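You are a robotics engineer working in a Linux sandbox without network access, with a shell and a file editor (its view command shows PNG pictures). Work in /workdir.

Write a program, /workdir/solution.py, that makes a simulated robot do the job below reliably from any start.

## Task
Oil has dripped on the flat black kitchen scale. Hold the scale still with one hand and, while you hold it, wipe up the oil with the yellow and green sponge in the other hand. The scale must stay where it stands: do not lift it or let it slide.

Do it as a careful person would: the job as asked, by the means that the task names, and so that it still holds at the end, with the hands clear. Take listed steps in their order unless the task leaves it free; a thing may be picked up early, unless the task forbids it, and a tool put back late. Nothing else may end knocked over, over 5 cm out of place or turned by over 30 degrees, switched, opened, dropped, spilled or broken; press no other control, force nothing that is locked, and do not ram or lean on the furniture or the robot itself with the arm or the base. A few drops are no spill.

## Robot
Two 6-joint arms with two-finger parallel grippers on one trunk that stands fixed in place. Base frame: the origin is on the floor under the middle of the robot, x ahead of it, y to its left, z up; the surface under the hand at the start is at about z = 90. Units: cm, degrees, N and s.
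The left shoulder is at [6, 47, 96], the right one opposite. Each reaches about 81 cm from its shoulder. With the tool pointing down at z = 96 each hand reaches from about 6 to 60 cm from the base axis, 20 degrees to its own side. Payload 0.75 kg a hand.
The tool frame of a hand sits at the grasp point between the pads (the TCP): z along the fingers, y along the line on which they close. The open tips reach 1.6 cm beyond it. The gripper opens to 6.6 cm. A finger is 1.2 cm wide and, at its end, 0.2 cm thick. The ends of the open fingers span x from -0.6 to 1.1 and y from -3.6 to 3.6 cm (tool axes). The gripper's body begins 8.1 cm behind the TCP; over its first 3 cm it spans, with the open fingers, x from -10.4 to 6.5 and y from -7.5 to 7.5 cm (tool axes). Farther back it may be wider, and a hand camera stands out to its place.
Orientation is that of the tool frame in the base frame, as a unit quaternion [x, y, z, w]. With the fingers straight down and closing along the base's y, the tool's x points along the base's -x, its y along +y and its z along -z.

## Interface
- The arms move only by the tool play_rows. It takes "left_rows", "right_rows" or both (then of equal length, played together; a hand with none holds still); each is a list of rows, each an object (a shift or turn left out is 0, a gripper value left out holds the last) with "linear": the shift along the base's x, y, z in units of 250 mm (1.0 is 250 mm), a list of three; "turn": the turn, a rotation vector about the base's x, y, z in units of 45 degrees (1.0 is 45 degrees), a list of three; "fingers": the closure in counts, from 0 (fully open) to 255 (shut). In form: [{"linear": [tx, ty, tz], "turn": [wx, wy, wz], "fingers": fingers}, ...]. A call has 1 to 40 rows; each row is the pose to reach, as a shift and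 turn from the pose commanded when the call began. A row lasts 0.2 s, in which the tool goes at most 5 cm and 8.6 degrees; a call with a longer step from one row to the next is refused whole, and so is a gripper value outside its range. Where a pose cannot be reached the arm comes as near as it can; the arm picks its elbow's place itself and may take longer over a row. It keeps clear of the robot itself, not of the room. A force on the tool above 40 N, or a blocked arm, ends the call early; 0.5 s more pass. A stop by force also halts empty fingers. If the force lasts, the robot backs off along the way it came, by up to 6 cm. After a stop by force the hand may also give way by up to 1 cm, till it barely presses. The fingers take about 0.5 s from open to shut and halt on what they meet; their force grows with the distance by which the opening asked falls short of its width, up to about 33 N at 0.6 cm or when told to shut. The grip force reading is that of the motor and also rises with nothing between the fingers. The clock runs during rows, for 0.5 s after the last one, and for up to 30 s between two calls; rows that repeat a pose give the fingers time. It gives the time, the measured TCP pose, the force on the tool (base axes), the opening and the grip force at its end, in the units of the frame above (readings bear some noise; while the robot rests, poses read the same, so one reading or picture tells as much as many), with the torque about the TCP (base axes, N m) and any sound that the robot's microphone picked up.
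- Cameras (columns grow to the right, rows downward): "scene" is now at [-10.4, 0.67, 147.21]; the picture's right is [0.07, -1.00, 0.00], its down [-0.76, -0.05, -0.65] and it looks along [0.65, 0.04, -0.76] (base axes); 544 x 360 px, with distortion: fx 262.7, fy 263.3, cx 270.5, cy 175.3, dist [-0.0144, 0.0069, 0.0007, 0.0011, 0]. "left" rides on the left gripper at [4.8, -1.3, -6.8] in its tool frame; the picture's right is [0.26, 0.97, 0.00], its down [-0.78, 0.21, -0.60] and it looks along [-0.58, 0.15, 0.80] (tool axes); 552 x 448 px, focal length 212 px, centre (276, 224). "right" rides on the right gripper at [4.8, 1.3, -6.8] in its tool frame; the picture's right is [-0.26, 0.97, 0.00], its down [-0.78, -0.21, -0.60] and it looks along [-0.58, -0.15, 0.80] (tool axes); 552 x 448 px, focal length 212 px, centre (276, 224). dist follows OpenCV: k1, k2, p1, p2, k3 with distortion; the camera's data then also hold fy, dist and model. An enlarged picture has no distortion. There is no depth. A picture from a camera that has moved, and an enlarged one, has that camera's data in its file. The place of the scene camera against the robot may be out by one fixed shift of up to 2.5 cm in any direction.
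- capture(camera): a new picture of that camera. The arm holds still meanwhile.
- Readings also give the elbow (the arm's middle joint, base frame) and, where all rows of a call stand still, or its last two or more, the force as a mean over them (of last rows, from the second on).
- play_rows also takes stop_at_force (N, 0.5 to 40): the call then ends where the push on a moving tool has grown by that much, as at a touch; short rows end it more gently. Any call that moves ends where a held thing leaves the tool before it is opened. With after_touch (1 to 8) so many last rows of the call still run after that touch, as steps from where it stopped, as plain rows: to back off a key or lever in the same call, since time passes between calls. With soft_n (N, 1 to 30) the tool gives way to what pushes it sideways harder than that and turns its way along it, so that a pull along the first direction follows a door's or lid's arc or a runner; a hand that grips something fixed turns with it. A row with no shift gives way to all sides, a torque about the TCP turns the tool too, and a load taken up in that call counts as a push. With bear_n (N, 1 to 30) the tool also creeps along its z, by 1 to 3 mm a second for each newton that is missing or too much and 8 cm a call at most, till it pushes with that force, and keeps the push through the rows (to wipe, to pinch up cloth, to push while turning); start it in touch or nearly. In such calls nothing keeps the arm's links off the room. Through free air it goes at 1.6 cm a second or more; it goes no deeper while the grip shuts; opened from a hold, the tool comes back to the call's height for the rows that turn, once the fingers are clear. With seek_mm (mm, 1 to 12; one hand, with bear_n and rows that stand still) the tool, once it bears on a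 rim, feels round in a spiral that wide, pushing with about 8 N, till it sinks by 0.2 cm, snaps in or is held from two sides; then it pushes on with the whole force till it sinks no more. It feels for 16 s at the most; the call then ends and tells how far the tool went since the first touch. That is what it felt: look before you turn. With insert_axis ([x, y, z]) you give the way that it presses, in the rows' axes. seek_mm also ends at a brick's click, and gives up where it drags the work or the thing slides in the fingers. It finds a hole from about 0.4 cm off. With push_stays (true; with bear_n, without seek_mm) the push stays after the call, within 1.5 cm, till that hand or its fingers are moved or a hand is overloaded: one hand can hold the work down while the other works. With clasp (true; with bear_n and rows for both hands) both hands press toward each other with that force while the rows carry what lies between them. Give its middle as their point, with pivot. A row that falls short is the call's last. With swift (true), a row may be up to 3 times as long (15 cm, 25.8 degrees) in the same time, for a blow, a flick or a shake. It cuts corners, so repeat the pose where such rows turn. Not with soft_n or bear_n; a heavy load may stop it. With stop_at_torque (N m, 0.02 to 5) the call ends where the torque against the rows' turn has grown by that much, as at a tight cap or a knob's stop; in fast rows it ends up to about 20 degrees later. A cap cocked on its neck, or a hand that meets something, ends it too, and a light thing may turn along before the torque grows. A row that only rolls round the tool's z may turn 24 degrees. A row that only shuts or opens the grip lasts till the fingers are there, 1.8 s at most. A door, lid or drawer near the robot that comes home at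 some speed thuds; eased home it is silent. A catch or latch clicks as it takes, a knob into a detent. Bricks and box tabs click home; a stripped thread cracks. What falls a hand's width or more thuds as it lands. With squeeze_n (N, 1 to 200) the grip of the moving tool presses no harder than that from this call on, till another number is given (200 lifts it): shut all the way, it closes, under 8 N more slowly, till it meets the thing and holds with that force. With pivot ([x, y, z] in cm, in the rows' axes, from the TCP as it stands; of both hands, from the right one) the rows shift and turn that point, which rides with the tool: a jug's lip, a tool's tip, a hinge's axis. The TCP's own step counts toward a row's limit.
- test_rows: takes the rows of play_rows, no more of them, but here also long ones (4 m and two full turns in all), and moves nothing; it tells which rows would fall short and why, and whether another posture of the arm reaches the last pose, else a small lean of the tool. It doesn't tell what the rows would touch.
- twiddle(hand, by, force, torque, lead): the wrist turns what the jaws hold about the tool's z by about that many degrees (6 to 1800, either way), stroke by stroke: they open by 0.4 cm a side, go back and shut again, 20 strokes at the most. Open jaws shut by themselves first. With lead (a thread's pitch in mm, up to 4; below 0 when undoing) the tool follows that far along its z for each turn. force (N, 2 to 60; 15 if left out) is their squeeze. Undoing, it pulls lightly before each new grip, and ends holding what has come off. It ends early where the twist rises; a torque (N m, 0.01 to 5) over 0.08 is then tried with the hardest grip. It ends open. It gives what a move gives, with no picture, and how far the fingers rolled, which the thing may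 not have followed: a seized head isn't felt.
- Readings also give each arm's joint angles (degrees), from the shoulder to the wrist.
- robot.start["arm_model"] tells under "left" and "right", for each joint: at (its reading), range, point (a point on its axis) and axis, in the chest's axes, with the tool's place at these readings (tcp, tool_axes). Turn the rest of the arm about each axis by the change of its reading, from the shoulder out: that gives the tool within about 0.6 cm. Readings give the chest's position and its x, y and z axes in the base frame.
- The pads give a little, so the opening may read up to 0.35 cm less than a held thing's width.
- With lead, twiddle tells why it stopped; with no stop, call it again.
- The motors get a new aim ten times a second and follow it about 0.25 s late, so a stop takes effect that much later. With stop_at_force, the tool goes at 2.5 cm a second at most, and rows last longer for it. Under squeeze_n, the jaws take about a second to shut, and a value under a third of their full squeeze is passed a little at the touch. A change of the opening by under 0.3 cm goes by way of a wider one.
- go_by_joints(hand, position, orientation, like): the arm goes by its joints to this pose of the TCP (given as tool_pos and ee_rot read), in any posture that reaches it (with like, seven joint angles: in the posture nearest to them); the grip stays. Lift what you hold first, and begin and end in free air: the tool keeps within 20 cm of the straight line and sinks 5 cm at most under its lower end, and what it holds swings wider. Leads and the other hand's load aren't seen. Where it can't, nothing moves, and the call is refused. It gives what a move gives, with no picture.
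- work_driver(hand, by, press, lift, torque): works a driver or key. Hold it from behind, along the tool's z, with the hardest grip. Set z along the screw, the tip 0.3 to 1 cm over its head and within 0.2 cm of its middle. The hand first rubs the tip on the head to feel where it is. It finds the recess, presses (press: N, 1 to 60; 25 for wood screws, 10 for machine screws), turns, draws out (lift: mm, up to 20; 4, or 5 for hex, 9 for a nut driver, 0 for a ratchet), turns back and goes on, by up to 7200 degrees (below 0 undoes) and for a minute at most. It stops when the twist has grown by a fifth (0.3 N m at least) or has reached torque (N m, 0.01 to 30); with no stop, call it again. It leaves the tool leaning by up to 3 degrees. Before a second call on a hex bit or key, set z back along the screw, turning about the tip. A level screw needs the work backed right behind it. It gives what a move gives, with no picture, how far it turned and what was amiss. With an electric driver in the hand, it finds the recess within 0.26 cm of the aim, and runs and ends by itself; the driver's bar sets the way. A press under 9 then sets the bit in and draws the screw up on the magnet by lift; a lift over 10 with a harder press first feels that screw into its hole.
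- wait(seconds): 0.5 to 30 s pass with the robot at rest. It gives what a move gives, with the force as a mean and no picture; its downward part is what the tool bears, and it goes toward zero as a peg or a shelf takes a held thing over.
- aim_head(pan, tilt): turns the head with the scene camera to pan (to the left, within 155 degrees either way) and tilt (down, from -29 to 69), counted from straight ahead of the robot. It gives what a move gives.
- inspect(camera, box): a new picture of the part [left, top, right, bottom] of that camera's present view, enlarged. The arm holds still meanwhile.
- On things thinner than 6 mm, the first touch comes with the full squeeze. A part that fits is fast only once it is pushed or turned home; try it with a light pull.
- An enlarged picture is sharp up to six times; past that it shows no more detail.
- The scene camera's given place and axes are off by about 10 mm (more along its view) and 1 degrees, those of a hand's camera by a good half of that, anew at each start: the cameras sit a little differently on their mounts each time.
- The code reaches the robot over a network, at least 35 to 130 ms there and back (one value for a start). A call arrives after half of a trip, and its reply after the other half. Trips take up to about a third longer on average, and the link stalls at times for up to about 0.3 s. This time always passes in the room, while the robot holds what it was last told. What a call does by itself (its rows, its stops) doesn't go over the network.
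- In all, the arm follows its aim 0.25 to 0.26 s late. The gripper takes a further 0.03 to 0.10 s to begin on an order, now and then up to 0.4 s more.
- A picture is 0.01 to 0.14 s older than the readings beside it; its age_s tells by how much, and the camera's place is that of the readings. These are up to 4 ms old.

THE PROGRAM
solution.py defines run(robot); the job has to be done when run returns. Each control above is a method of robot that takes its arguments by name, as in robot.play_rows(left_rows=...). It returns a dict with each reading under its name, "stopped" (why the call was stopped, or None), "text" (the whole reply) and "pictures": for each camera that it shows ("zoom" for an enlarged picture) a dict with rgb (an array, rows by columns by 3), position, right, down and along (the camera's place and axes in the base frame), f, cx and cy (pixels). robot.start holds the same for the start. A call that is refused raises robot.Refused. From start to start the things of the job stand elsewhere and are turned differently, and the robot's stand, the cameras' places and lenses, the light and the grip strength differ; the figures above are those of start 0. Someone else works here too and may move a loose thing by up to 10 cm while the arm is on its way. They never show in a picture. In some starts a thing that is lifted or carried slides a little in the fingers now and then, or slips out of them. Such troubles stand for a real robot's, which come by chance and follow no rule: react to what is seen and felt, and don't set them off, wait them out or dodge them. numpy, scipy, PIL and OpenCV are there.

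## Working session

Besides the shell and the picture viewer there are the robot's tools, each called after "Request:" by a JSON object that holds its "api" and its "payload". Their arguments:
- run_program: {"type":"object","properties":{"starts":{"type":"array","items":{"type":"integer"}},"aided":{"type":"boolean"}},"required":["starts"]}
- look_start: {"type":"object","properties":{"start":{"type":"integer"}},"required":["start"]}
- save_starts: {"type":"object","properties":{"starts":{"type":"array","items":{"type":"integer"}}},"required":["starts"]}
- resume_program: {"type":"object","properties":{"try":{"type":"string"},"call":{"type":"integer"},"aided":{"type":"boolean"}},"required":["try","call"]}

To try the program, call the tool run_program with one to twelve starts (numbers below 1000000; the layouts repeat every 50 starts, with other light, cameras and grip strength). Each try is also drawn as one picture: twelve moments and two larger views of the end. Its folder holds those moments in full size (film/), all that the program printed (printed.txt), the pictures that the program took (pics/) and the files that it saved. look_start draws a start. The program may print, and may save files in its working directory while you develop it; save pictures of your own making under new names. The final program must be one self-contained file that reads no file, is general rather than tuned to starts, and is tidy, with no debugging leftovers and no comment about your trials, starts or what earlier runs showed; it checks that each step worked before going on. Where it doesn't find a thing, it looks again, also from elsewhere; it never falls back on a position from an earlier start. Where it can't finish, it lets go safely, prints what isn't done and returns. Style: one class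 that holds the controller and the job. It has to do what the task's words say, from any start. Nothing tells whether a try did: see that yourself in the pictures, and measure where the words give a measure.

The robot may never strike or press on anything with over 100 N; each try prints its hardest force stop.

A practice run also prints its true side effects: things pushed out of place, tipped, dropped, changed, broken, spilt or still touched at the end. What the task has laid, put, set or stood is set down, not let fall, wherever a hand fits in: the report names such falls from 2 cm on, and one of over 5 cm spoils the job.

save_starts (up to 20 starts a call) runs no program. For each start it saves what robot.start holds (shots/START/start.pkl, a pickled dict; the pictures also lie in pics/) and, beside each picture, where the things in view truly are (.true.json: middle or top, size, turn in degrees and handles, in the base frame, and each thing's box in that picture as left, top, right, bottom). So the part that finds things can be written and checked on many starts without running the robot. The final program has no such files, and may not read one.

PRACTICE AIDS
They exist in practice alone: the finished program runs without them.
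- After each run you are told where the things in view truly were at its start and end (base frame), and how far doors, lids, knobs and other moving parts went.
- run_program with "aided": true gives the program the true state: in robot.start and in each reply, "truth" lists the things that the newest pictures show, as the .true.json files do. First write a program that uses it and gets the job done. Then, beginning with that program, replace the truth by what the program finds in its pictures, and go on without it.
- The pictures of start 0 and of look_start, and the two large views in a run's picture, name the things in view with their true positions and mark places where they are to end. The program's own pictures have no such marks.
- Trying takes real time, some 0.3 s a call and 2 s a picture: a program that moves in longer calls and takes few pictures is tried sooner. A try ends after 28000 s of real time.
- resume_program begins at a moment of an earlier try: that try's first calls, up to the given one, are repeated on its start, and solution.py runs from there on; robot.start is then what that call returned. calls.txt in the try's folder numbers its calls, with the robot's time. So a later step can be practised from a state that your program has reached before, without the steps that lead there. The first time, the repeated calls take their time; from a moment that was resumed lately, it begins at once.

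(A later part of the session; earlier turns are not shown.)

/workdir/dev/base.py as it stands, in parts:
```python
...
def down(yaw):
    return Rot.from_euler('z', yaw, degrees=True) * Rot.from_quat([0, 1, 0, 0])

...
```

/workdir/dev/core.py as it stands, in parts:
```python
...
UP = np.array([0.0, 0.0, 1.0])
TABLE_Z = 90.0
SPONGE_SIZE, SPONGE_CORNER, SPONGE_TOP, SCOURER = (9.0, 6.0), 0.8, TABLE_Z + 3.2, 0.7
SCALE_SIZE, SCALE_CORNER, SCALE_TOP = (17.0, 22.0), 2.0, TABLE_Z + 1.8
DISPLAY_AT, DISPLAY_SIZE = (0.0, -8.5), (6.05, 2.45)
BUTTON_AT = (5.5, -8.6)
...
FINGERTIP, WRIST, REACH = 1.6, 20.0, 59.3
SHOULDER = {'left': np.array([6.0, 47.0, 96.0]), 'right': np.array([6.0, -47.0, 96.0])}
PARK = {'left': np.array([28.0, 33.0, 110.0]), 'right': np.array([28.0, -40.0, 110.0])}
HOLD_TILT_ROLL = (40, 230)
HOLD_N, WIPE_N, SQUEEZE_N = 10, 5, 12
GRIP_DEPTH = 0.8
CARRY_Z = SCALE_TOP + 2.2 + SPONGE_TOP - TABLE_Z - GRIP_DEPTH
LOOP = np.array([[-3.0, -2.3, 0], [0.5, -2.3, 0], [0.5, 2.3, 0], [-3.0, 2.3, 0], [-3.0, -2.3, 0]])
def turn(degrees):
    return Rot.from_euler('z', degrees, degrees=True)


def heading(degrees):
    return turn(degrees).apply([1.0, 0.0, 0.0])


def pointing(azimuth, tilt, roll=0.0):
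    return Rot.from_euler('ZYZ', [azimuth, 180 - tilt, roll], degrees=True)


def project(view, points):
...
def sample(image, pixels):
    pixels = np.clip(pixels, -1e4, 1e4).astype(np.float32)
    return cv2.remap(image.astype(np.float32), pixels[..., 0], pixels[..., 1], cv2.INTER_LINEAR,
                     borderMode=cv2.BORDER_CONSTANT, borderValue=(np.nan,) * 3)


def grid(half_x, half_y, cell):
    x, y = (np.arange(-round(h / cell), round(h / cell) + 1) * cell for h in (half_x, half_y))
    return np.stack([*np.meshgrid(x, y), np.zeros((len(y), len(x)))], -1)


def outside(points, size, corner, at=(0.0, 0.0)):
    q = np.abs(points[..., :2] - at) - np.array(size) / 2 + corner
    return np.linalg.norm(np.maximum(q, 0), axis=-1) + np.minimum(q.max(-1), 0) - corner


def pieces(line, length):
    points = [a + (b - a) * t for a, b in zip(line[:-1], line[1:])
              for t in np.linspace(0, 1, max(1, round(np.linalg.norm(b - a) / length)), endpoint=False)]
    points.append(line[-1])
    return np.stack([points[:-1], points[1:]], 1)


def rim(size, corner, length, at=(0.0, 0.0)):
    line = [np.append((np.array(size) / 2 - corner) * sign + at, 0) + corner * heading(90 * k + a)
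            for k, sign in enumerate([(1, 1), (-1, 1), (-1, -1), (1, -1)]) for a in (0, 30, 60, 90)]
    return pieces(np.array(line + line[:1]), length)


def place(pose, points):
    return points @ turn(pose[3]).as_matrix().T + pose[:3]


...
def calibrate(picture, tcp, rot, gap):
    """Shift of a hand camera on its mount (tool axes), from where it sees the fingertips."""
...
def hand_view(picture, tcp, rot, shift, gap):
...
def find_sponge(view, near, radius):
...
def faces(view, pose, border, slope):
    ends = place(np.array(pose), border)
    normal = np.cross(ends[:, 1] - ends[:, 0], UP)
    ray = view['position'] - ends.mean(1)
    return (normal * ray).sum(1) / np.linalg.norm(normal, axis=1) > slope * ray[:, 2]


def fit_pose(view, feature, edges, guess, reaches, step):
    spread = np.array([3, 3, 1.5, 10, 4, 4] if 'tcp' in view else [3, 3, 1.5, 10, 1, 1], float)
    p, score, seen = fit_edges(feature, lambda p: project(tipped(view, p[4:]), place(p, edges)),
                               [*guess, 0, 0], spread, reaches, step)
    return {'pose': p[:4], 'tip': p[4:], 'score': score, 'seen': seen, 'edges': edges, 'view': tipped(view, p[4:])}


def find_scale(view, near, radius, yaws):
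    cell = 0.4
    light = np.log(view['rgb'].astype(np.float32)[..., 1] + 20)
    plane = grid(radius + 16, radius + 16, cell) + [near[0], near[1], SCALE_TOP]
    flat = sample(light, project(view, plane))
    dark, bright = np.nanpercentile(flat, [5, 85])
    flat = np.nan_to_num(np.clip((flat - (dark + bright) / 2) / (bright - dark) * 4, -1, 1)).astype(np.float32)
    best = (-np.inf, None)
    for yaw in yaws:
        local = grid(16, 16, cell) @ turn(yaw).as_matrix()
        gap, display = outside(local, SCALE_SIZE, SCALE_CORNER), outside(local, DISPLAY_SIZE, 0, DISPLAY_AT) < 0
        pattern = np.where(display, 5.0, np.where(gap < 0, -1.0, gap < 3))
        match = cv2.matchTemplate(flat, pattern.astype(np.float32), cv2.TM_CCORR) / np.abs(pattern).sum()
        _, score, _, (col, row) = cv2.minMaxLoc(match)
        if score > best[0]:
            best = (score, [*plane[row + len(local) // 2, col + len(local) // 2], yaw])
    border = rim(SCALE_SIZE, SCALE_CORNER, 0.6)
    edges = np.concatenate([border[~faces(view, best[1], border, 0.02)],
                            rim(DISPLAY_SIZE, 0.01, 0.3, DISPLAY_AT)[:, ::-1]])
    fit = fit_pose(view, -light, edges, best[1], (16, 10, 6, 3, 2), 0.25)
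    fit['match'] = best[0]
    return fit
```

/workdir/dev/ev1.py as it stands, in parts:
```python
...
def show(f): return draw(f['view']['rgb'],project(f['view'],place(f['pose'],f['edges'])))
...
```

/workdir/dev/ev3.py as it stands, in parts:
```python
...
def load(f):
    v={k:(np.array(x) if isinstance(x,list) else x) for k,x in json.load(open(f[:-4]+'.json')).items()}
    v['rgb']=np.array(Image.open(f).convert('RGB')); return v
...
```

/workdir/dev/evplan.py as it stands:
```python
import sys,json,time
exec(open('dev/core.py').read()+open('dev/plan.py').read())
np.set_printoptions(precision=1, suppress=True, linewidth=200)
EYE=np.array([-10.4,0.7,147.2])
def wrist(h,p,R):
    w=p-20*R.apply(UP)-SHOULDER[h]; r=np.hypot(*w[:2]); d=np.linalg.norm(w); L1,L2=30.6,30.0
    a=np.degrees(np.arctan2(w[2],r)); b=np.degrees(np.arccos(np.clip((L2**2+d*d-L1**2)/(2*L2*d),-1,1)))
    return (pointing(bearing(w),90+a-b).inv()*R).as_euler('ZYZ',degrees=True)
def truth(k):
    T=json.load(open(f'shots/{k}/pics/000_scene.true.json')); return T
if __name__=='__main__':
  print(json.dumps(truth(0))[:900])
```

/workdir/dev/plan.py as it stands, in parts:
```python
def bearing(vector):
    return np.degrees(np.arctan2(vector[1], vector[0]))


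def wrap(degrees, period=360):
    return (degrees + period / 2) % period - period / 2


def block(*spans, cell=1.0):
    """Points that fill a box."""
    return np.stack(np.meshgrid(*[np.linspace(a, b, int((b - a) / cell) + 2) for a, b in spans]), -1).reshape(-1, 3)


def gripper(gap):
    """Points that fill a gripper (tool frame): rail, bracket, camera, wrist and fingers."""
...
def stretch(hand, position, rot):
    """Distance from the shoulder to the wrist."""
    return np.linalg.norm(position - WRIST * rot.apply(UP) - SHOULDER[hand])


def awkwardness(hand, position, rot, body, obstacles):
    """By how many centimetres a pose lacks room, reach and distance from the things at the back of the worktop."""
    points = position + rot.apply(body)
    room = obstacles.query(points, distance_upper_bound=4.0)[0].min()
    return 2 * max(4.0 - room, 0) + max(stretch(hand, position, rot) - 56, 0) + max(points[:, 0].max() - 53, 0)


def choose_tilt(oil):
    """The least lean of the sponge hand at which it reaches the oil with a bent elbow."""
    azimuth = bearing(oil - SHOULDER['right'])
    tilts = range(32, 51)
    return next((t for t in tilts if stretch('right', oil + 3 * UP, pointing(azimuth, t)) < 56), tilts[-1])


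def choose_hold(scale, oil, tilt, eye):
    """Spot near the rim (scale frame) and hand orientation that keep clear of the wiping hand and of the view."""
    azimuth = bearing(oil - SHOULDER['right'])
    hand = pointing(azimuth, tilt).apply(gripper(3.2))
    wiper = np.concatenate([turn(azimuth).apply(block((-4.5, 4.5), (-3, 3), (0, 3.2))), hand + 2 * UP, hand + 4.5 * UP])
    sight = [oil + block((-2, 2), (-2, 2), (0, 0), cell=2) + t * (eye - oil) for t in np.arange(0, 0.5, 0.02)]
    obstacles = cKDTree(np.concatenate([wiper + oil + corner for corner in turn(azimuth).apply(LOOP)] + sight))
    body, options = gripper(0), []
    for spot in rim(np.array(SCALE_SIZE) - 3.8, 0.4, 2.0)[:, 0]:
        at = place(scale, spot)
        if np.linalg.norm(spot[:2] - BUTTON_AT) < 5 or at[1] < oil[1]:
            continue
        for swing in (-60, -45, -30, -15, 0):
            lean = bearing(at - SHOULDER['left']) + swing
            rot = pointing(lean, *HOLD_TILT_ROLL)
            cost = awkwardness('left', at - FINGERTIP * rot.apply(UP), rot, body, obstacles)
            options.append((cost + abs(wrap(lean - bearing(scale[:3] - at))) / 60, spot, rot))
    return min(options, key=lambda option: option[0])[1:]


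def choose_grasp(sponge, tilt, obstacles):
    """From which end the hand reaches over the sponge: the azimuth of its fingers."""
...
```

```bash
cd /workdir; python - <<'E'
s=open('dev/evplan.py').read().split("def truth")[0]
s+='''
def truth(k):
    th={}
    for c in ('scene','left','right'):
        for t in json.load(open(f'shots/{k}/pics/000_{c}.true.json'))['things']: th[t['name']]=t
    c=np.array(th['sponge']['corners']); e=max(c[1]-c[0],c[2]-c[1],key=np.linalg.norm)
    return np.array([*th['kitchen scale']['centre'][:2],91.8,th['kitchen scale']['yaw']]), np.array([*th['sponge']['centre'][:2],92.4,bearing(e)])
def camview(p,R):
    return dict(position=p+R.apply([4.8,-1.3,-6.8]),right=R.apply([.26,.97,0]),down=R.apply([-.78,.21,-.6]),along=R.apply([-.58,.15,.8]),f=212,cx=276,cy=224)
if __name__=='__main__':
  for k in range(40):
    sc,sp=truth(k); oil=place(sc,np.array([0,2.3,0])); t=choose_tilt(oil); t0=time.time()
    spot,R=choose_hold(sc,oil,t,EYE); dt=time.time()-t0; at=place(sc,spot); p=at-1.6*R.apply(UP); P=p+R.apply(gripper(0))
    az=bearing(oil-SHOULDER['right']); H=pointing(az,t).apply(gripper(3.2))
    cl=min(cKDTree(P).query(H+z*UP+oil+c)[0].min() for c in turn(az).apply(LOOP) for z in (2,4.5))
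    cs=min(cKDTree(P).query(turn(az).apply(block((-4.5,4.5),(-3,3),(0,3.2)))+oil+c)[0].min() for c in turn(az).apply(LOOP))
    seen=[]
    for d in (13,7):
        u=project(camview(p+d*UP,R),place(sc,rim(SCALE_SIZE,2,1)[:,0])); seen.append(((u>0)&(u<[552,448])).all(1).mean())
    ob=cKDTree(np.concatenate([place(sc,block((-8.5,8.5),(-11,11),(0,0))),P]))
    a=choose_grasp(sp,t,ob); G=pointing(a,t); Q=sp[:3]+G.apply(gripper(6.6))
    hov=sp[:3]+8*(UP-0.8*np.tan(np.radians(t))*heading(a))
    print(k,f't{t} st{stretch("right",oil+3*UP,pointing(az,t)):.1f} | spot',spot[:2],f'lean {bearing(R.apply(UP)):.0f} cl {cl:.1f} cs {cs:.1f} x {P[:,0].max():.0f} st {stretch("left",p+13*UP,R):.0f} seen {seen[0]:.2f} {seen[1]:.2f}',wrist('left',p,R).round(),f'| az {wrap(a):.0f} room {ob.query(Q)[0].min():.1f} x {Q[:,0].max():.0f} st {stretch("right",sp[:3],G):.0f} {stretch("right",hov,G):.0f}',wrist('right',sp[:3],G).round())
  print(dt)
'''
open('dev/evplan.py','w').write(s)
E
python dev/evplan.py
```

```text
0 t48 st55.7 | spot [-6.6 -8.7] lean -47 cl 4.4 cs 7.1 x 37 st 38 seen 1.00 0.84 [  -0.   13. -130.] | az 101 room 7.2 x 56 st 51 52 [ 53.  62. -95.]
1 t48 st55.7 | spot [-6.6 -8.7] lean -47 cl 4.4 cs 7.1 x 37 st 38 seen 1.00 0.84 [  -0.   13. -130.] | az -12 room 1.8 x 45 st 50 51 [-53.  64.  99.]
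2 t32 st55.8 | spot [-6.4  9. ] lean -86 cl 5.0 cs 1.8 x 52 st 48 seen 0.85 0.66 [-47.  49. -42.] | az -7 room 4.1 x 52 st 44 45 [-34.  48.  71.]
3 t32 st53.1 | spot [-6.6 -8.7] lean -55 cl 3.3 cs 7.0 x 38 st 44 seen 1.00 0.93 [  -0.   17. -130.] | az 67 room 6.0 x 37 st 32 34 [ 24.  28. -39.]
4 t35 st55.9 | spot [-6.6 -8.7] lean -52 cl 3.1 cs 6.9 x 38 st 41 seen 1.00 0.96 [   0.   15. -130.] | az 67 room 5.6 x 41 st 36 36 [ 30.  27. -46.]
5 t41 st56.0 | spot [-6.6 -6.8] lean -58 cl 4.5 cs 5.0 x 41 st 39 seen 1.00 0.70 [-43.  21. -72.] | az -56 room 3.4 x 50 st 57 62 [-38.  98. 112.]
6 t34 st55.8 | spot [-6.6  8.7] lean -60 cl 3.1 cs 2.6 x 42 st 41 seen 0.80 0.65 [-40.  21. -75.] | az -11 room 5.3 x 38 st 39 42 [-40.  57.  97.]
7 t32 st54.9 | spot [ 0.  -9.1] lean -69 cl 6.3 cs 4.9 x 50 st 46 seen 0.85 0.65 [-46.  35. -57.] | az 3 room 2.4 x 46 st 45 46 [-33.  49.  71.]
8 t32 st53.0 | spot [-6.6 -6.8] lean -76 cl 4.7 cs 4.6 x 49 st 48 seen 1.00 0.73 [-44.  37. -60.] | az 94 room 12.6 x 46 st 37 40 [ 38.  55. -95.]
9 t35 st55.8 | spot [-6.6 -8.7] lean -51 cl 4.1 cs 7.1 x 38 st 40 seen 1.00 0.91 [  -0.   14. -130.] | az -3 room 9.3 x 33 st 35 38 [-43.  53.  98.]
10 t44 st56.0 | spot [-6.6 -8.7] lean -62 cl 4.2 cs 7.0 x 44 st 44 seen 1.00 0.97 [-36.  23. -80.] | az 90 room 10.8 x 47 st 39 40 [ 56.  48. -99.]
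11 t50 st56.3 | spot [-6.5  8.9] lean -56 cl 4.1 cs 3.2 x 40 st 37 seen 0.93 0.68 [-44.  21. -70.] | az 50 room 20.3 x 38 st 24 23 [ 110.   12. -120.]
12 t32 st55.1 | spot [6.5 8.9] lean -80 cl 2.7 cs 3.1 x 43 st 42 seen 1.00 1.00 [-50.  34. -52.] | az 74 room 8.4 x 45 st 40 41 [ 31.  38. -57.]
13 t50 st56.3 | spot [-6.2  9.1] lean -57 cl 3.3 cs 3.4 x 42 st 38 seen 0.97 0.72 [-43.  21. -72.] | az 52 room 4.3 x 51 st 42 38 [ 55.  11. -63.]
14 t49 st55.7 | spot [-6.6 -6.8] lean -64 cl 2.8 cs 5.1 x 41 st 41 seen 1.00 1.00 [-40.  21. -75.] | az 25 room 11.3 x 32 st 29 28 [-79.  32. 109.]
15 t36 st55.9 | spot [-6.6 -8.7] lean -52 cl 3.1 cs 6.8 x 39 st 42 seen 1.00 0.96 [   0.   15. -130.] | az 4 room 3.4 x 51 st 46 46 [-37.  43.  66.]
16 t32 st50.2 | spot [-2.1 -9.1] lean -79 cl 5.5 cs 4.6 x 48 st 48 seen 1.00 0.85 [-44.  36. -60.] | az -58 room 3.3 x 51 st 48 52 [-32.  77. 110.]
17 t32 st55.8 | spot [6.2 9.1] lean -60 cl 3.5 cs 2.2 x 43 st 41 seen 1.00 0.69 [-39.  22. -76.] | az 23 room 19.0 x 45 st 32 33 [-13.  24.  20.]
18 t32 st54.5 | spot [-6.2  9.1] lean -78 cl 2.9 cs 3.0 x 46 st 45 seen 1.00 0.80 [-47.  35. -55.] | az 1 room 9.8 x 36 st 31 33 [-40.  44.  84.]
19 t32 st52.5 | spot [ 6.6 -2.9] lean -89 cl 4.8 cs 2.8 x 53 st 50 seen 1.00 0.78 [-46.  50. -45.] | az 135 room 9.1 x 40 st 38 42 [  34.   69. -116.]
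20 t32 st55.9 | spot [6.2 9.1] lean -61 cl 3.0 cs 2.6 x 42 st 41 seen 1.00 0.72 [-40.  21. -75.] | az 88 room 23.1 x 41 st 32 35 [ 40.  51. -94.]
21 t32 st53.1 | spot [-6.5 -8.9] lean -56 cl 2.5 cs 6.7 x 39 st 45 seen 1.00 0.99 [   0.   18. -130.] | az 67 room 20.2 x 46 st 33 36 [ 40.  46. -85.]
22 t42 st55.8 | spot [-6.6 -6.8] lean -58 cl 4.3 cs 5.1 x 42 st 39 seen 1.00 0.72 [-42.  21. -73.] | az 76 room 11.7 x 34 st 33 32 [ 51.  19. -66.]
23 t50 st57.5 | spot [6.2 9.1] lean -65 cl 4.3 cs 1.8 x 49 st 43 seen 1.00 0.69 [-49.  34. -53.] | az -10 room 16.2 x 45 st 38 38 [-66.  49. 109.]
24 t35 st55.8 | spot [-6.6 -8.7] lean -51 cl 4.1 cs 7.1 x 38 st 40 seen 1.00 0.91 [  -0.   14. -130.] | az 101 room 4.5 x 54 st 50 51 [ 37.  62. -84.]
25 t37 st56.0 | spot [-6.2 -9.1] lean -47 cl 4.3 cs 7.2 x 40 st 40 seen 1.00 0.69 [  -0.   15. -130.] | az 55 room 17.2 x 51 st 38 38 [ 40.  31. -63.]
26 t32 st55.4 | spot [-6.4  9. ] lean -93 cl 2.7 cs 2.9 x 51 st 50 seen 1.00 1.00 [-46.  49. -45.] | az 62 room 11.5 x 45 st 33 35 [ 35.  35. -63.]
27 t35 st55.8 | spot [-6.6 -8.7] lean -51 cl 4.1 cs 7.1 x 38 st 40 seen 1.00 0.91 [  -0.   14. -130.] | az 76 room 14.8 x 47 st 38 39 [ 42.  41. -78.]
28 t35 st55.8 | spot [-6.6 -8.7] lean -51 cl 4.1 cs 7.1 x 38 st 40 seen 1.00 0.91 [  -0.   14. -130.] | az -55 room 14.2 x 42 st 40 45 [-35.  73. 120.]
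29 t32 st52.7 | spot [-6.2  9.1] lean -74 cl 5.3 cs 2.5 x 51 st 49 seen 0.77 0.59 [-43.  37. -62.] | az 79 room 10.7 x 34 st 27 30 [ 37.  36. -69.]
30 t32 st52.8 | spot [ 0.  -9.1] lean -88 cl 6.5 cs 3.8 x 53 st 49 seen 1.00 0.80 [-46.  49. -44.] | az 25 room 7.4 x 40 st 33 34 [-27.  29.  46.]
31 t47 st56.0 | spot [-6.5  8.9] lean -58 cl 3.4 cs 3.4 x 41 st 38 seen 0.97 0.70 [-43.  21. -71.] | az -17 room 7.3 x 46 st 43 44 [-56.  57. 105.]
32 t48 st56.0 | spot [6.6 8.7] lean -89 cl 2.8 cs 2.8 x 49 st 45 seen 1.00 1.00 [-49.  47. -39.] | az -54 room 11.4 x 49 st 49 53 [-46.  83. 118.]
33 t50 st55.8 | spot [-6.2  9.1] lean -72 cl 3.0 cs 3.6 x 48 st 45 seen 1.00 0.85 [-47.  35. -56.] | az 71 room 9.6 x 45 st 34 32 [  78.   31. -106.]
34 t38 st56.0 | spot [6.2 9.1] lean -67 cl 5.0 cs 3.6 x 54 st 49 seen 0.78 0.46 [-43.  37. -61.] | az 98 room 12.2 x 49 st 41 43 [  45.   57. -100.]
35 t44 st55.8 | spot [ 6.6 -2.9] lean -66 cl 4.7 cs 2.8 x 51 st 46 seen 0.97 0.72 [-46.  35. -56.] | az 86 room 14.3 x 49 st 41 41 [ 56.  46. -96.]
36 t39 st55.7 | spot [-6.6 -8.7] lean -48 cl 4.4 cs 7.1 x 38 st 39 seen 1.00 0.70 [  -0.   14. -130.] | az -40 room 7.4 x 42 st 46 50 [-40.  76. 114.]
37 t34 st55.8 | spot [6.4 9. ] lean -84 cl 5.6 cs 3.7 x 53 st 48 seen 0.85 0.64 [-47.  49. -43.] | az 56 room 8.9 x 46 st 36 36 [ 28.  28. -45.]
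38 t32 st52.5 | spot [ 0.  -9.1] lean -72 cl 6.6 cs 4.4 x 51 st 48 seen 0.88 0.66 [-44.  36. -59.] | az 124 room 10.7 x 40 st 36 40 [  36.   63. -109.]
39 t35 st55.8 | spot [-6.6 -8.7] lean -51 cl 4.1 cs 7.1 x 38 st 40 seen 1.00 0.91 [  -0.   14. -130.] | az 53 room 21.5 x 43 st 30 32 [ 39.  29. -63.]
0.05066800117492676
```

```bash
cd /workdir; python - <<'E'
s=open('dev/core.py').read()
old=s[s.index("    border = rim(SCALE_SIZE, SCALE_CORNER, 0.6)"):]
new='''    return {**fit_scale(view, best[1]), 'match': best[0]}


def fit_scale(view, guess):
    """Refines the pose of the scale's top from its far edges and its display."""
    border = rim(SCALE_SIZE, SCALE_CORNER, 0.6)
    edges = np.concatenate([border[~faces(view, guess, border, 0.02)],
                            rim(DISPLAY_SIZE, 0.01, 0.3, DISPLAY_AT)[:, ::-1]])
    return fit_pose(view, -np.log(view['rgb'][..., 1] + 20.0), edges, guess, (16, 10, 6, 3, 2), 0.25)


def find_oil(fit):
    """The yellowish patches on the scale's top, largest first, each as points in the scale's frame."""
    cell, view = 0.1, fit['view']
    local = grid(SCALE_SIZE[0] / 2, SCALE_SIZE[1] / 2, cell)
    rgb = cv2.GaussianBlur(np.nan_to_num(sample(view['rgb'], project(view, place(fit['pose'], local)))), (0, 0), 1.5)
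    tint = (rgb[..., 1] - rgb[..., 2]) / (rgb.mean(2) + 10)
    platform = (outside(local, SCALE_SIZE, SCALE_CORNER) < -1) & (local[..., 1] > DISPLAY_AT[1] + 2.2)
    tint -= np.median(tint[platform])
    noise = 1.48 * np.median(np.abs(tint[platform]))
    sponge = cv2.dilate((tint > 0.3).astype(np.uint8), np.ones((11, 11), np.uint8)) > 0
    wet = platform & ~sponge & (tint > max(0.05, 4 * noise))
    count, labels = cv2.connectedComponents(wet.astype(np.uint8))
    patches = sorted((local[labels == k] for k in range(1, count)), key=len, reverse=True)
    return [patch for patch in patches if len(patch) * cell ** 2 > 0.08]
'''
open('dev/core.py','w').write(s.replace(old,new))
p=open('dev/plan.py').read()
p=p.replace("(-60, -45, -30, -15, 0)","(-60, -45, -30, -15, -5)")
p=p.replace('''def awkwardness''','''def reachable(hand, position, rot):
    """The position, drawn level toward the shoulder as far as the arm needs."""
    arm = position - WRIST * rot.apply(UP) - SHOULDER[hand]
    excess = np.hypot(*arm[:2]) - np.sqrt(REACH ** 2 - arm[2] ** 2)
    return position - max(excess, 0) * heading(bearing(arm))


def awkwardness''')
open('dev/plan.py','w').write(p)
E
cat > dev/job.py <<'E'


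class Job:
    """Holds the scale down with the left hand and wipes it with the sponge in the right."""

    def __init__(self, robot):
        self.robot = robot
        self.state = robot.start
        self.mount = {}
        self.scene = None
        self.scale_seen = None
        self.scale = None
        self.stain = None
        self.left_body = np.zeros((0, 3))
        self.tilt = None
        self.home = None
        self.carrying = False

    # Controller

    def position(self, hand):
        return np.array(self.state[f'{hand}_tool_pos'], float)

    def rotation(self, hand):
        return Rot.from_quat(self.state[f'{hand}_ee_rot'])

    def gap(self, hand):
        return self.state[f'{hand}_finger_gap']

    def holding(self):
        return bool(self.state.get('left_still pressing with'))

    def play(self, hand, rows, **options):
        self.state = self.robot.play_rows(**{f'{hand}_rows': rows}, **options)
        if self.carrying and self.gap('right') < 1.0:
            self.carrying = False
            raise RuntimeError('the sponge slipped out of the fingers')
        if self.state['stopped']:
            raise RuntimeError(f"the {hand} hand was stopped: {self.state['stopped']}")

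    def move(self, hand, position, rot, pace=3.0, within=0.5, tries=3, **grip):
        """Goes straight to a pose and makes up for what the soft joints leave undone."""
        position = reachable(hand, position, rot)
        for _ in range(tries):
            shift = position - self.position(hand)
            twist = (rot * self.rotation(hand).inv()).as_rotvec(degrees=True)
            count = min(39, int(max(np.linalg.norm(shift) / pace, np.linalg.norm(twist) / 6.5)) + 1)
            self.play(hand, [{'linear': (t * shift / 25).tolist(), 'turn': (t * twist / 45).tolist(), **grip}
                             for t in [*np.arange(1, count + 1) / count, 1]])
            if np.linalg.norm(position - self.position(hand)) < within:
                return

    def press(self, hand, force, path, **options):
        """Bears down with a force while following a path of shifts."""
        rows = [{'linear': (np.asarray(shift) / 25).tolist()} for shift in path]
        self.play(hand, rows, bear_n=force, insert_axis=[0, 0, -1], **options)

    def rise(self, hand, height):
        x, y, z = self.position(hand)
        if z < height - 0.6:
            self.move(hand, np.array([x, y, height]), self.rotation(hand), pace=1.5, within=0.8, tries=4)

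    def park(self, hand):
        """Takes an empty hand up and to its side."""
        if hand == 'right' and self.gap(hand) < 6.3:
            self.play(hand, [{'fingers': 0}] * 3)
        self.rise(hand, TABLE_Z + 12)
        turned = (self.rotation(hand) * pointing(0, 0).inv()).magnitude() > 0.1
        if turned or np.linalg.norm(self.position(hand) - PARK[hand]) > 2:
            self.move(hand, PARK[hand], pointing(0, 0), within=2, fingers=0)

    # Seeing

    def picture(self, camera):
        return self.robot.capture(camera=camera)['pictures'][camera]

    def look(self, hand):
        return hand_view(self.picture(hand), self.position(hand), self.rotation(hand), self.mount[hand], self.gap(hand))

    def views(self, hand):
        """Views of the worktop from one place after another."""
        for pan, tilt in HEAD_AIMS:
            self.robot.aim_head(pan=pan, tilt=tilt)
            self.scene = self.picture('scene')
            yield self.scene
        self.move(hand, LOOKOUT[hand], pointing(0, 0), within=2)
        view = self.look(hand)
        self.park(hand)
        yield view

    def close_view(self, at):
        middle = project(self.scene, at)
        half = np.array([16, 11]) * self.scene['f'] / ((at - self.scene['position']) @ self.scene['along'])
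        box = np.clip([middle - half, middle + half], 0, self.scene['rgb'].shape[1::-1])
        return self.robot.inspect(camera='scene', box=box.astype(int).ravel().tolist())['pictures']['zoom']

    def prepare(self):
        """Parks the hands and measures how their cameras sit."""
        for hand in PARK:
            if hand not in self.mount:
                self.park(hand)
                shift, score = calibrate(self.picture(hand), self.position(hand), self.rotation(hand), self.gap(hand))
                self.mount[hand] = shift if score > 0.5 else np.zeros(3)

    def locate_scale(self):
        for view in self.views('left'):
            fit = find_scale(view, (44, 3), 24, range(0, 360, 5))
            if fit['score'] > 0.6 and fit['match'] > 0.5:
                fit = fit_scale(self.close_view(fit['pose'][:3]), fit['pose'])
                if fit['score'] < 0.5:
                    continue
                self.scale_seen = fit['pose']
                patches = find_oil(fit)
                if self.stain is None and patches and len(patches[0]) > 100:
                    self.stain = patches[0]
                if self.stain is not None:
                    return
        raise RuntimeError('no scale with oil on it was found')

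    def locate_sponge(self):
        for view in self.views('right'):
            fit = find_sponge(view, (38, -10), 36)
            if fit and fit['score'] > 0.7:
                return fit['pose']
        raise RuntimeError('the sponge was not found')

    def oil_left(self):
        """What is left of the oil; also makes sure that the scale stands where it stood."""
        fit = fit_scale(self.close_view(self.scale_seen[:3]), self.scale_seen)
        if fit['score'] < 0.4 or np.linalg.norm(fit['pose'][:2] - self.scale_seen[:2]) > 1.5:
            self.park('left')
            raise RuntimeError('the scale is not seen where it stood')
        stain = cKDTree(self.stain)
        return [patch for patch in find_oil(fit) if stain.query(patch.mean(0))[0] < 3]

    # The job

    def stain_middle(self, scale):
        return place(scale, (self.stain.min(0) + self.stain.max(0)) / 2)

    def hold_scale(self):
        """Sets the shut left fingers on the scale near its rim and leaves them pressing down."""
        if self.carrying:
            self.stand_by()
        else:
            self.park('right')
        self.park('left')
        self.locate_scale()
        pose = np.array([*self.scale_seen[:2], SCALE_TOP, self.scale_seen[3]])
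        oil = self.stain_middle(pose)
        spot, rot = choose_hold(pose, oil, self.tilt or choose_tilt(oil), self.scene['position'])
        offset = -FINGERTIP * rot.apply(UP)
        for height in (13, 6):
            self.move('left', place(pose, spot) + offset + height * UP, rot, within=1, fingers=255)
            view = self.look('left')
            fit = find_scale(view, pose, 6, pose[3] + np.arange(-8, 9, 4)) if height > 10 else fit_scale(view, pose)
            if fit['score'] < 0.6 or abs(fit['pose'][2] - SCALE_TOP) > 2:
                raise RuntimeError('the left camera does not see the scale where it was expected')
            pose = fit['pose']
        touch = place(pose, spot) + offset
        self.move('left', touch + 1.2 * UP, rot, pace=1.2, within=0.4)
        self.press('left', HOLD_N, np.zeros((14, 3)), push_stays=True)
        if not self.holding() or abs(self.position('left')[2] - touch[2]) > 1.2:
            self.park('left')
            raise RuntimeError('the left fingers did not come to rest on the scale')
        self.scale = np.array([*pose[:2], SCALE_TOP, pose[3]])
        self.left_body = self.position('left') + rot.apply(gripper(0))
        self.tilt = self.tilt or choose_tilt(self.stain_middle(self.scale))

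    def over_sponge(self, pose, height):
        """The grasp point, drawn back by a height along the way of approach."""
        back = 0.8 * np.tan(np.radians(self.tilt)) * heading(pose[3])
        return pose[:3] - GRIP_DEPTH * UP + height * (UP - back)

    def sight_sponge(self, pose, tolerance):
        """The sponge's pose by the right camera, and the hand orientation that fits it."""
        fit = find_sponge(self.look('right'), pose, 14)
        if not fit or fit['score'] < 0.6 or np.linalg.norm(fit['pose'][:2] - pose[:2]) > tolerance:
            raise RuntimeError('the sponge does not lie where it was expected')
        yaw = pose[3] + wrap(fit['pose'][3] - pose[3], 180)
        rot = Rot.from_rotvec([*-fit['tip'], 0], degrees=True) * pointing(yaw, self.tilt)
        return np.array([*fit['pose'][:3], yaw]), rot

    def take_sponge(self):
        """Pinches the sponge across its middle, guided by the right camera, and lifts it a little."""
        last_azimuth = bearing(self.rotation('right').apply([0, 1, 0])) - 90
        self.park('right')
        pose = self.locate_sponge()
        pose[2] = SPONGE_TOP
        if self.home is None:
            scale = place(self.scale, block(*[(-side / 2, side / 2) for side in SCALE_SIZE], (0, 0)))
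            pose[3] = choose_grasp(pose, self.tilt, cKDTree(np.concatenate([scale, self.left_body])))
        else:
            pose[3] = last_azimuth + wrap(pose[3] - last_azimuth, 180)
        rot = pointing(pose[3], self.tilt)
        self.move('right', self.over_sponge(pose, 9) + 2 * UP, rot, within=1.5)
        pose, rot = self.sight_sponge(pose, 5)
        self.move('right', self.over_sponge(pose, 5.5), rot, pace=1.5)
        pose, rot = self.sight_sponge(pose, 2)
        for _ in range(5):
            self.move('right', self.over_sponge(pose, 3), rot, pace=1.0, within=0.4, tries=2)
            pose, rot = self.sight_sponge(pose, 2)
            _, aside, _ = turn(-pose[3]).apply(self.position('right') - pose[:3])
            if abs(aside) < 0.15 and np.degrees((rot * self.rotation('right').inv()).magnitude()) < 3:
                break
        self.move('right', self.over_sponge(pose, 0), rot, pace=0.8, within=0.4)
        self.play('right', [{'fingers': 255}] * 3, squeeze_n=SQUEEZE_N)
        if not 1.5 < self.gap('right') < 5.5:
            raise RuntimeError('the fingers did not get hold of the sponge')
        self.carrying = True
        if self.home is None:
            self.home = pose, rot
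        self.rise('right', CARRY_Z)

    def wipe_azimuth(self):
        return bearing(self.stain_middle(self.scale) - SHOULDER['right'])

    def stand_by(self):
        """Holds the sponge beside the oil, out of the head camera's way."""
        azimuth = self.wipe_azimuth()
        x, y, _ = self.stain_middle(self.scale) - 16 * heading(azimuth)
        self.rise('right', CARRY_Z)
        self.move('right', np.array([x, y, CARRY_Z]), pointing(azimuth, self.tilt), pace=2, within=1)

    def wipe_round(self, patch):
        """Rubs the sponge once round the stain, shifted toward a patch of oil and clear of the button."""
        azimuth, middle = self.wipe_azimuth(), self.stain_middle(self.scale)
        rot = pointing(azimuth, self.tilt)
        toward = place(self.scale, (patch.min(0) + patch.max(0)) / 2) - middle
        corners = middle + toward * min(1, 1.5 / (np.linalg.norm(toward) + 1e-6)) + turn(azimuth).apply(LOOP)
        away = corners - place(self.scale, np.array([*BUTTON_AT, 0]))
        lack = np.maximum(2.8 - outside(turn(-azimuth).apply(away), SPONGE_SIZE, SPONGE_CORNER), 0)
        corners += away * (lack / np.linalg.norm(away, axis=1))[:, None]
        touch_z = SCALE_TOP + SPONGE_TOP - TABLE_Z - GRIP_DEPTH
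        corners = np.array([reachable('right', np.array([x, y, touch_z]), rot) for x, y, _ in corners])
        self.move('right', corners[0] + (CARRY_Z - touch_z) * UP, rot, pace=2, within=1)
        self.move('right', corners[0] + 0.7 * UP, rot, pace=1, within=0.7)
        if not self.holding():
            raise RuntimeError('the left hand no longer holds the scale')
        self.press('right', WIPE_N, np.zeros((8, 3)))
        self.press('right', WIPE_N, pieces(corners, 0.8)[:, 1] - corners[0])

    def clean_scale(self):
        self.prepare()
        if not self.holding():
            self.hold_scale()
        if not self.carrying:
            self.take_sponge()
        for _ in range(5):
            self.stand_by()
            patches = self.oil_left()
            if not patches:
                return
            self.wipe_round(patches[0])
        raise RuntimeError('oil is still seen on the scale')

    def return_sponge(self):
        """Sets the sponge down where it lay, and looks that it stayed there."""
        if self.home is None:
            return
        if not self.carrying:
            self.take_sponge()
        pose, rot = self.home
        x, y, z = self.over_sponge(pose, 0)
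        self.stand_by()
        self.move('right', np.array([x, y, CARRY_Z]), rot, pace=2, within=0.8)
        self.move('right', np.array([x, y, z + 0.6]), rot, pace=1, within=0.6)
        self.press('right', 2, np.zeros((6, 3)))
        self.carrying = False
        self.play('right', [{'fingers': 0}] * 4)
        self.move('right', self.over_sponge(pose, 7), rot, pace=1.2, within=2)
        lying, _ = self.sight_sponge(pose, 3)
        if abs(lying[3] - pose[3]) > 20:
            raise RuntimeError('the sponge lies askew')

    def clear_hands(self):
        if self.carrying:
            self.stand_by()
            self.press('right', 2, np.zeros((20, 3)))
            self.carrying = False
        self.park('right')
        self.park('left')

    def run(self):
        for step, what in ((self.clean_scale, 'wiping up the oil'), (self.return_sponge, 'putting the sponge back'),
                           (self.clear_hands, 'taking the hands away')):
            for _ in range(ATTEMPTS):
                try:
                    step()
                    print(f'Done: {what}.')
                    break
                except (RuntimeError, self.robot.Refused) as setback:
                    print(f'Setback: {setback}.')
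            else:
                print(f'Not done: {what}.')


def run(robot):
    Job(robot).run()
E
python - <<'E'
s=open('/workdir/dev/core.py').read()
s=s.replace("HOLD_TILT_ROLL =","""LOOKOUT = {'left': np.array([28.0, 16.0, 114.0]), 'right': np.array([28.0, -20.0, 114.0])}
HEAD_AIMS = ((-5, 47), (-25, 52), (15, 42))
ATTEMPTS = 6
HOLD_TILT_ROLL =""")
open('/workdir/dev/core.py','w').write(s)
E
cat > dev/debug.py <<'E'


import sys, functools
np.set_printoptions(precision=2, suppress=True, linewidth=250)
LOG = open('log.txt', 'w')
def log(*a): print(*a, file=LOG, flush=True)
def who():
    f, names = sys._getframe(2), []
    while f:
        if 'self' in f.f_locals and isinstance(f.f_locals['self'], Job): names.append(f.f_code.co_name)
        f = f.f_back
    return '<'.join([n for n in names if n not in ('play', 'run', 'clean_scale', 'picture', 'look')][:3])
class Spy:
    def __init__(s, r): s.r = r; s.start = r.start; s.Refused = r.Refused; s.n = 0
    def __getattr__(s, name):
        def call(**kw):
            s.n += 1
            r = getattr(s.r, name)(**kw)
            if name == 'play_rows':
                for h in ('left', 'right'):
                    if h + '_rows' in kw:
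                        R = Rot.from_quat(r[h + '_ee_rot']); p = np.array(r[h + '_tool_pos'])
                        log(s.n, f"{r['time']:.1f}", who(), h[0], p, f"st {stretch(h, p, R):.1f}", 'F', r[h + '_contact_force'], 'gap', r[h + '_finger_gap'], r[h + '_grip_force'], 'H' if r.get('left_still pressing with') else '-', r['stopped'] or '', [l for l in r['text'].split('\n') if l and not l.startswith(('left_', 'right_', 'chest', 'head', 'time', 'left joints', 'right joints'))] or '')
            else: log(s.n, name, who(), kw.get('camera', ''))
            if r.get('truth') and name != 'play_rows':
                log('    true', [(t['name'][:9], t['centre']) for t in (r['truth']['things'] if isinstance(r['truth'], dict) else r['truth']) if t['name'] in ('sponge', 'kitchen scale')])
            return r
        return call
def spy(name, show):
    f = globals()[name]
    def g(*a, **k):
        r = f(*a, **k); log('   ', name, show(r)); return r
    globals()[name] = g
S = lambda f: f and f"{f['pose']} tip {f['tip']} sc {f['score']:.2f} seen {f['seen']:.2f} m {f.get('match', 0):.2f}"
spy('find_sponge', S); spy('fit_scale', S); spy('find_scale', lambda f: f['match']); spy('calibrate', str); spy('choose_tilt', str); spy('choose_grasp', str)
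spy('choose_hold', lambda r: (r[0], bearing(r[1].apply(UP))))
spy('find_oil', lambda ps: [(round(len(p) * .01, 2), p.mean(0)[:2], np.ptp(p, axis=0)[:2]) for p in ps])
_print = print
def print(*a, **k):
    _print(*a, **k)
    if 'file' not in k: _print('>>', *a, file=LOG, flush=True)
def run(robot):
    Job(Spy(robot)).run()
E
cat > dev/mk.sh <<'E'
#!/bin/sh
cd /workdir; cat dev/core.py dev/plan.py dev/job.py > dev/clean.py
if [ "$1" = clean ]; then cp dev/clean.py solution.py; else cat dev/clean.py dev/debug.py > solution.py; fi
python -c "import ast;ast.parse(open('solution.py').read())"; wc -l solution.py
E
chmod +x dev/mk.sh; dev/mk.sh
```

```text
660 solution.py
```

Request:
{"api": "run_program", "payload": {"starts": [0,23,19], "aided": true}}

```text
start 0: the program ran to its end; ended at 185 s after 120 calls; force stops 0; side effects: none; picture: runs/009_start0/film.png
truly, at the start (base frame, cm): sponge middle [47.0, -7.9, 91.6]; kitchen scale middle [43.0, 10.0, 90.9], turned -90.0 degrees; kitchen scale tare button middle [34.4, 4.5, 91.9], slid to -0.0 (shut 0.0, open 0.2); probe thermometer middle [58.0, -87.1, 90.9], turned -90.0 degrees; spatula with a wooden handle middle [73.5, -68.5, 90.6], turned -178.0 degrees
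truly, at the end (base frame, cm): sponge middle [48.5, -12.3, 91.6]; kitchen scale middle [43.2, 9.9, 90.9], turned -90.0 degrees; kitchen scale tare button middle [34.6, 4.4, 91.9], slid to -0.0 (shut 0.0, open 0.2); splash goggles middle [56.6, 54.1, 91.9], turned -87.0 degrees; jug of lye solution middle [64.0, 35.0, 97.2], turned 110.0 degrees; cordless stick blender middle [66.8, -33.6, 108.5], turned -99.0 degrees
truly, parts that move: kitchen scale tare button slides from 0 (shut) to 2 (open) mm: -0 at the start, -0 to -0 on the way, -0 at the end
Done: wiping up the oil.
Setback: the sponge does not lie where it was expected.
Setback: the sponge does not lie where it was expected.
Setback: the sponge does not lie where it was expected.
Setback: the sponge does not lie where it was expected.
Setback: the sponge does not lie where it was expected.
Setback: the sponge does not lie where it was expected.
Not done: putting the sponge back.
Done: taking the hands away.

start 23: the program ran to its end; ended at 107 s after 88 calls; force stops 0; side effects: none; picture: runs/009_start23/film.png
truly, at the start (base frame, cm): sponge middle [42.4, -19.8, 91.6]; kitchen scale middle [49.1, 10.5, 90.9], turned 60.0 degrees; kitchen scale tare button middle [59.3, 11.0, 91.9], slid to -0.0 (shut 0.0, open 0.2); probe thermometer middle [63.0, -87.1, 90.9], turned -90.0 degrees
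truly, at the end (base frame, cm): sponge middle [42.4, -19.8, 91.6]; kitchen scale middle [49.1, 10.5, 90.9], turned 60.0 degrees; splash goggles middle [61.6, 54.1, 91.9], turned -87.0 degrees; kitchen scale tare button middle [59.3, 10.9, 91.9], slid to -0.0 (shut 0.0, open 0.2); jug of lye solution middle [69.0, 35.0, 97.2], turned 110.0 degrees; cordless stick blender middle [72.5, -33.5, 108.5], turned -90.0 degrees
truly, parts that move: kitchen scale tare button slides from 0 (shut) to 2 (open) mm: -0 at the start, -0 to -0 on the way, -0 at the end
Setback: the sponge does not lie where it was expected.
Setback: the sponge does not lie where it was expected.
Setback: the sponge does not lie where it was expected.
Setback: the sponge does not lie where it was expected.
Setback: the sponge does not lie where it was expected.
Setback: the sponge does not lie where it was expected.
Not done: wiping up the oil.
Done: putting the sponge back.
Done: taking the hands away.

start 19: the program ran to its end; ended at 163 s after 119 calls; force stops 0; side effects: none; picture: runs/009_start19/film.png
truly, at the start (base frame, cm): sponge middle [27.7, -19.4, 91.6]; kitchen scale middle [41.9, 4.0, 90.9], turned 104.0 degrees; kitchen scale tare button middle [48.9, 11.4, 91.9], slid to -0.0 (shut 0.0, open 0.2); cordless stick blender middle [67.5, -38.5, 108.5], turned -90.0 degrees; jug of lye solution middle [64.0, 30.0, 97.2], turned 110.0 degrees
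truly, at the end (base frame, cm): sponge middle [27.5, -19.7, 91.6]; kitchen scale middle [41.9, 3.9, 90.9], turned 104.0 degrees; kitchen scale tare button middle [49.0, 11.3, 91.9], slid to -0.0 (shut 0.0, open 0.2); splash goggles middle [56.6, 49.1, 91.9], turned -87.0 degrees; cordless stick blender middle [67.5, -38.5, 108.5], turned -90.0 degrees; jug of lye solution middle [64.0, 30.0, 97.2], turned 110.0 degrees; saucepan of soap batter middle [68.5, -31.5, 96.3], turned -90.0 degrees
truly, parts that move: kitchen scale tare button slides from 0 (shut) to 2 (open) mm: -0 at the start, -0 to -0 on the way, -0 at the end
Setback: the scale is not seen where it stood.
Setback: the scale is not seen where it stood.
Setback: the scale is not seen where it stood.
Setback: the scale is not seen where it stood.
Setback: the scale is not seen where it stood.
Setback: the scale is not seen where it stood.
Not done: wiping up the oil.
Done: putting the sponge back.
Done: taking the hands away.
```

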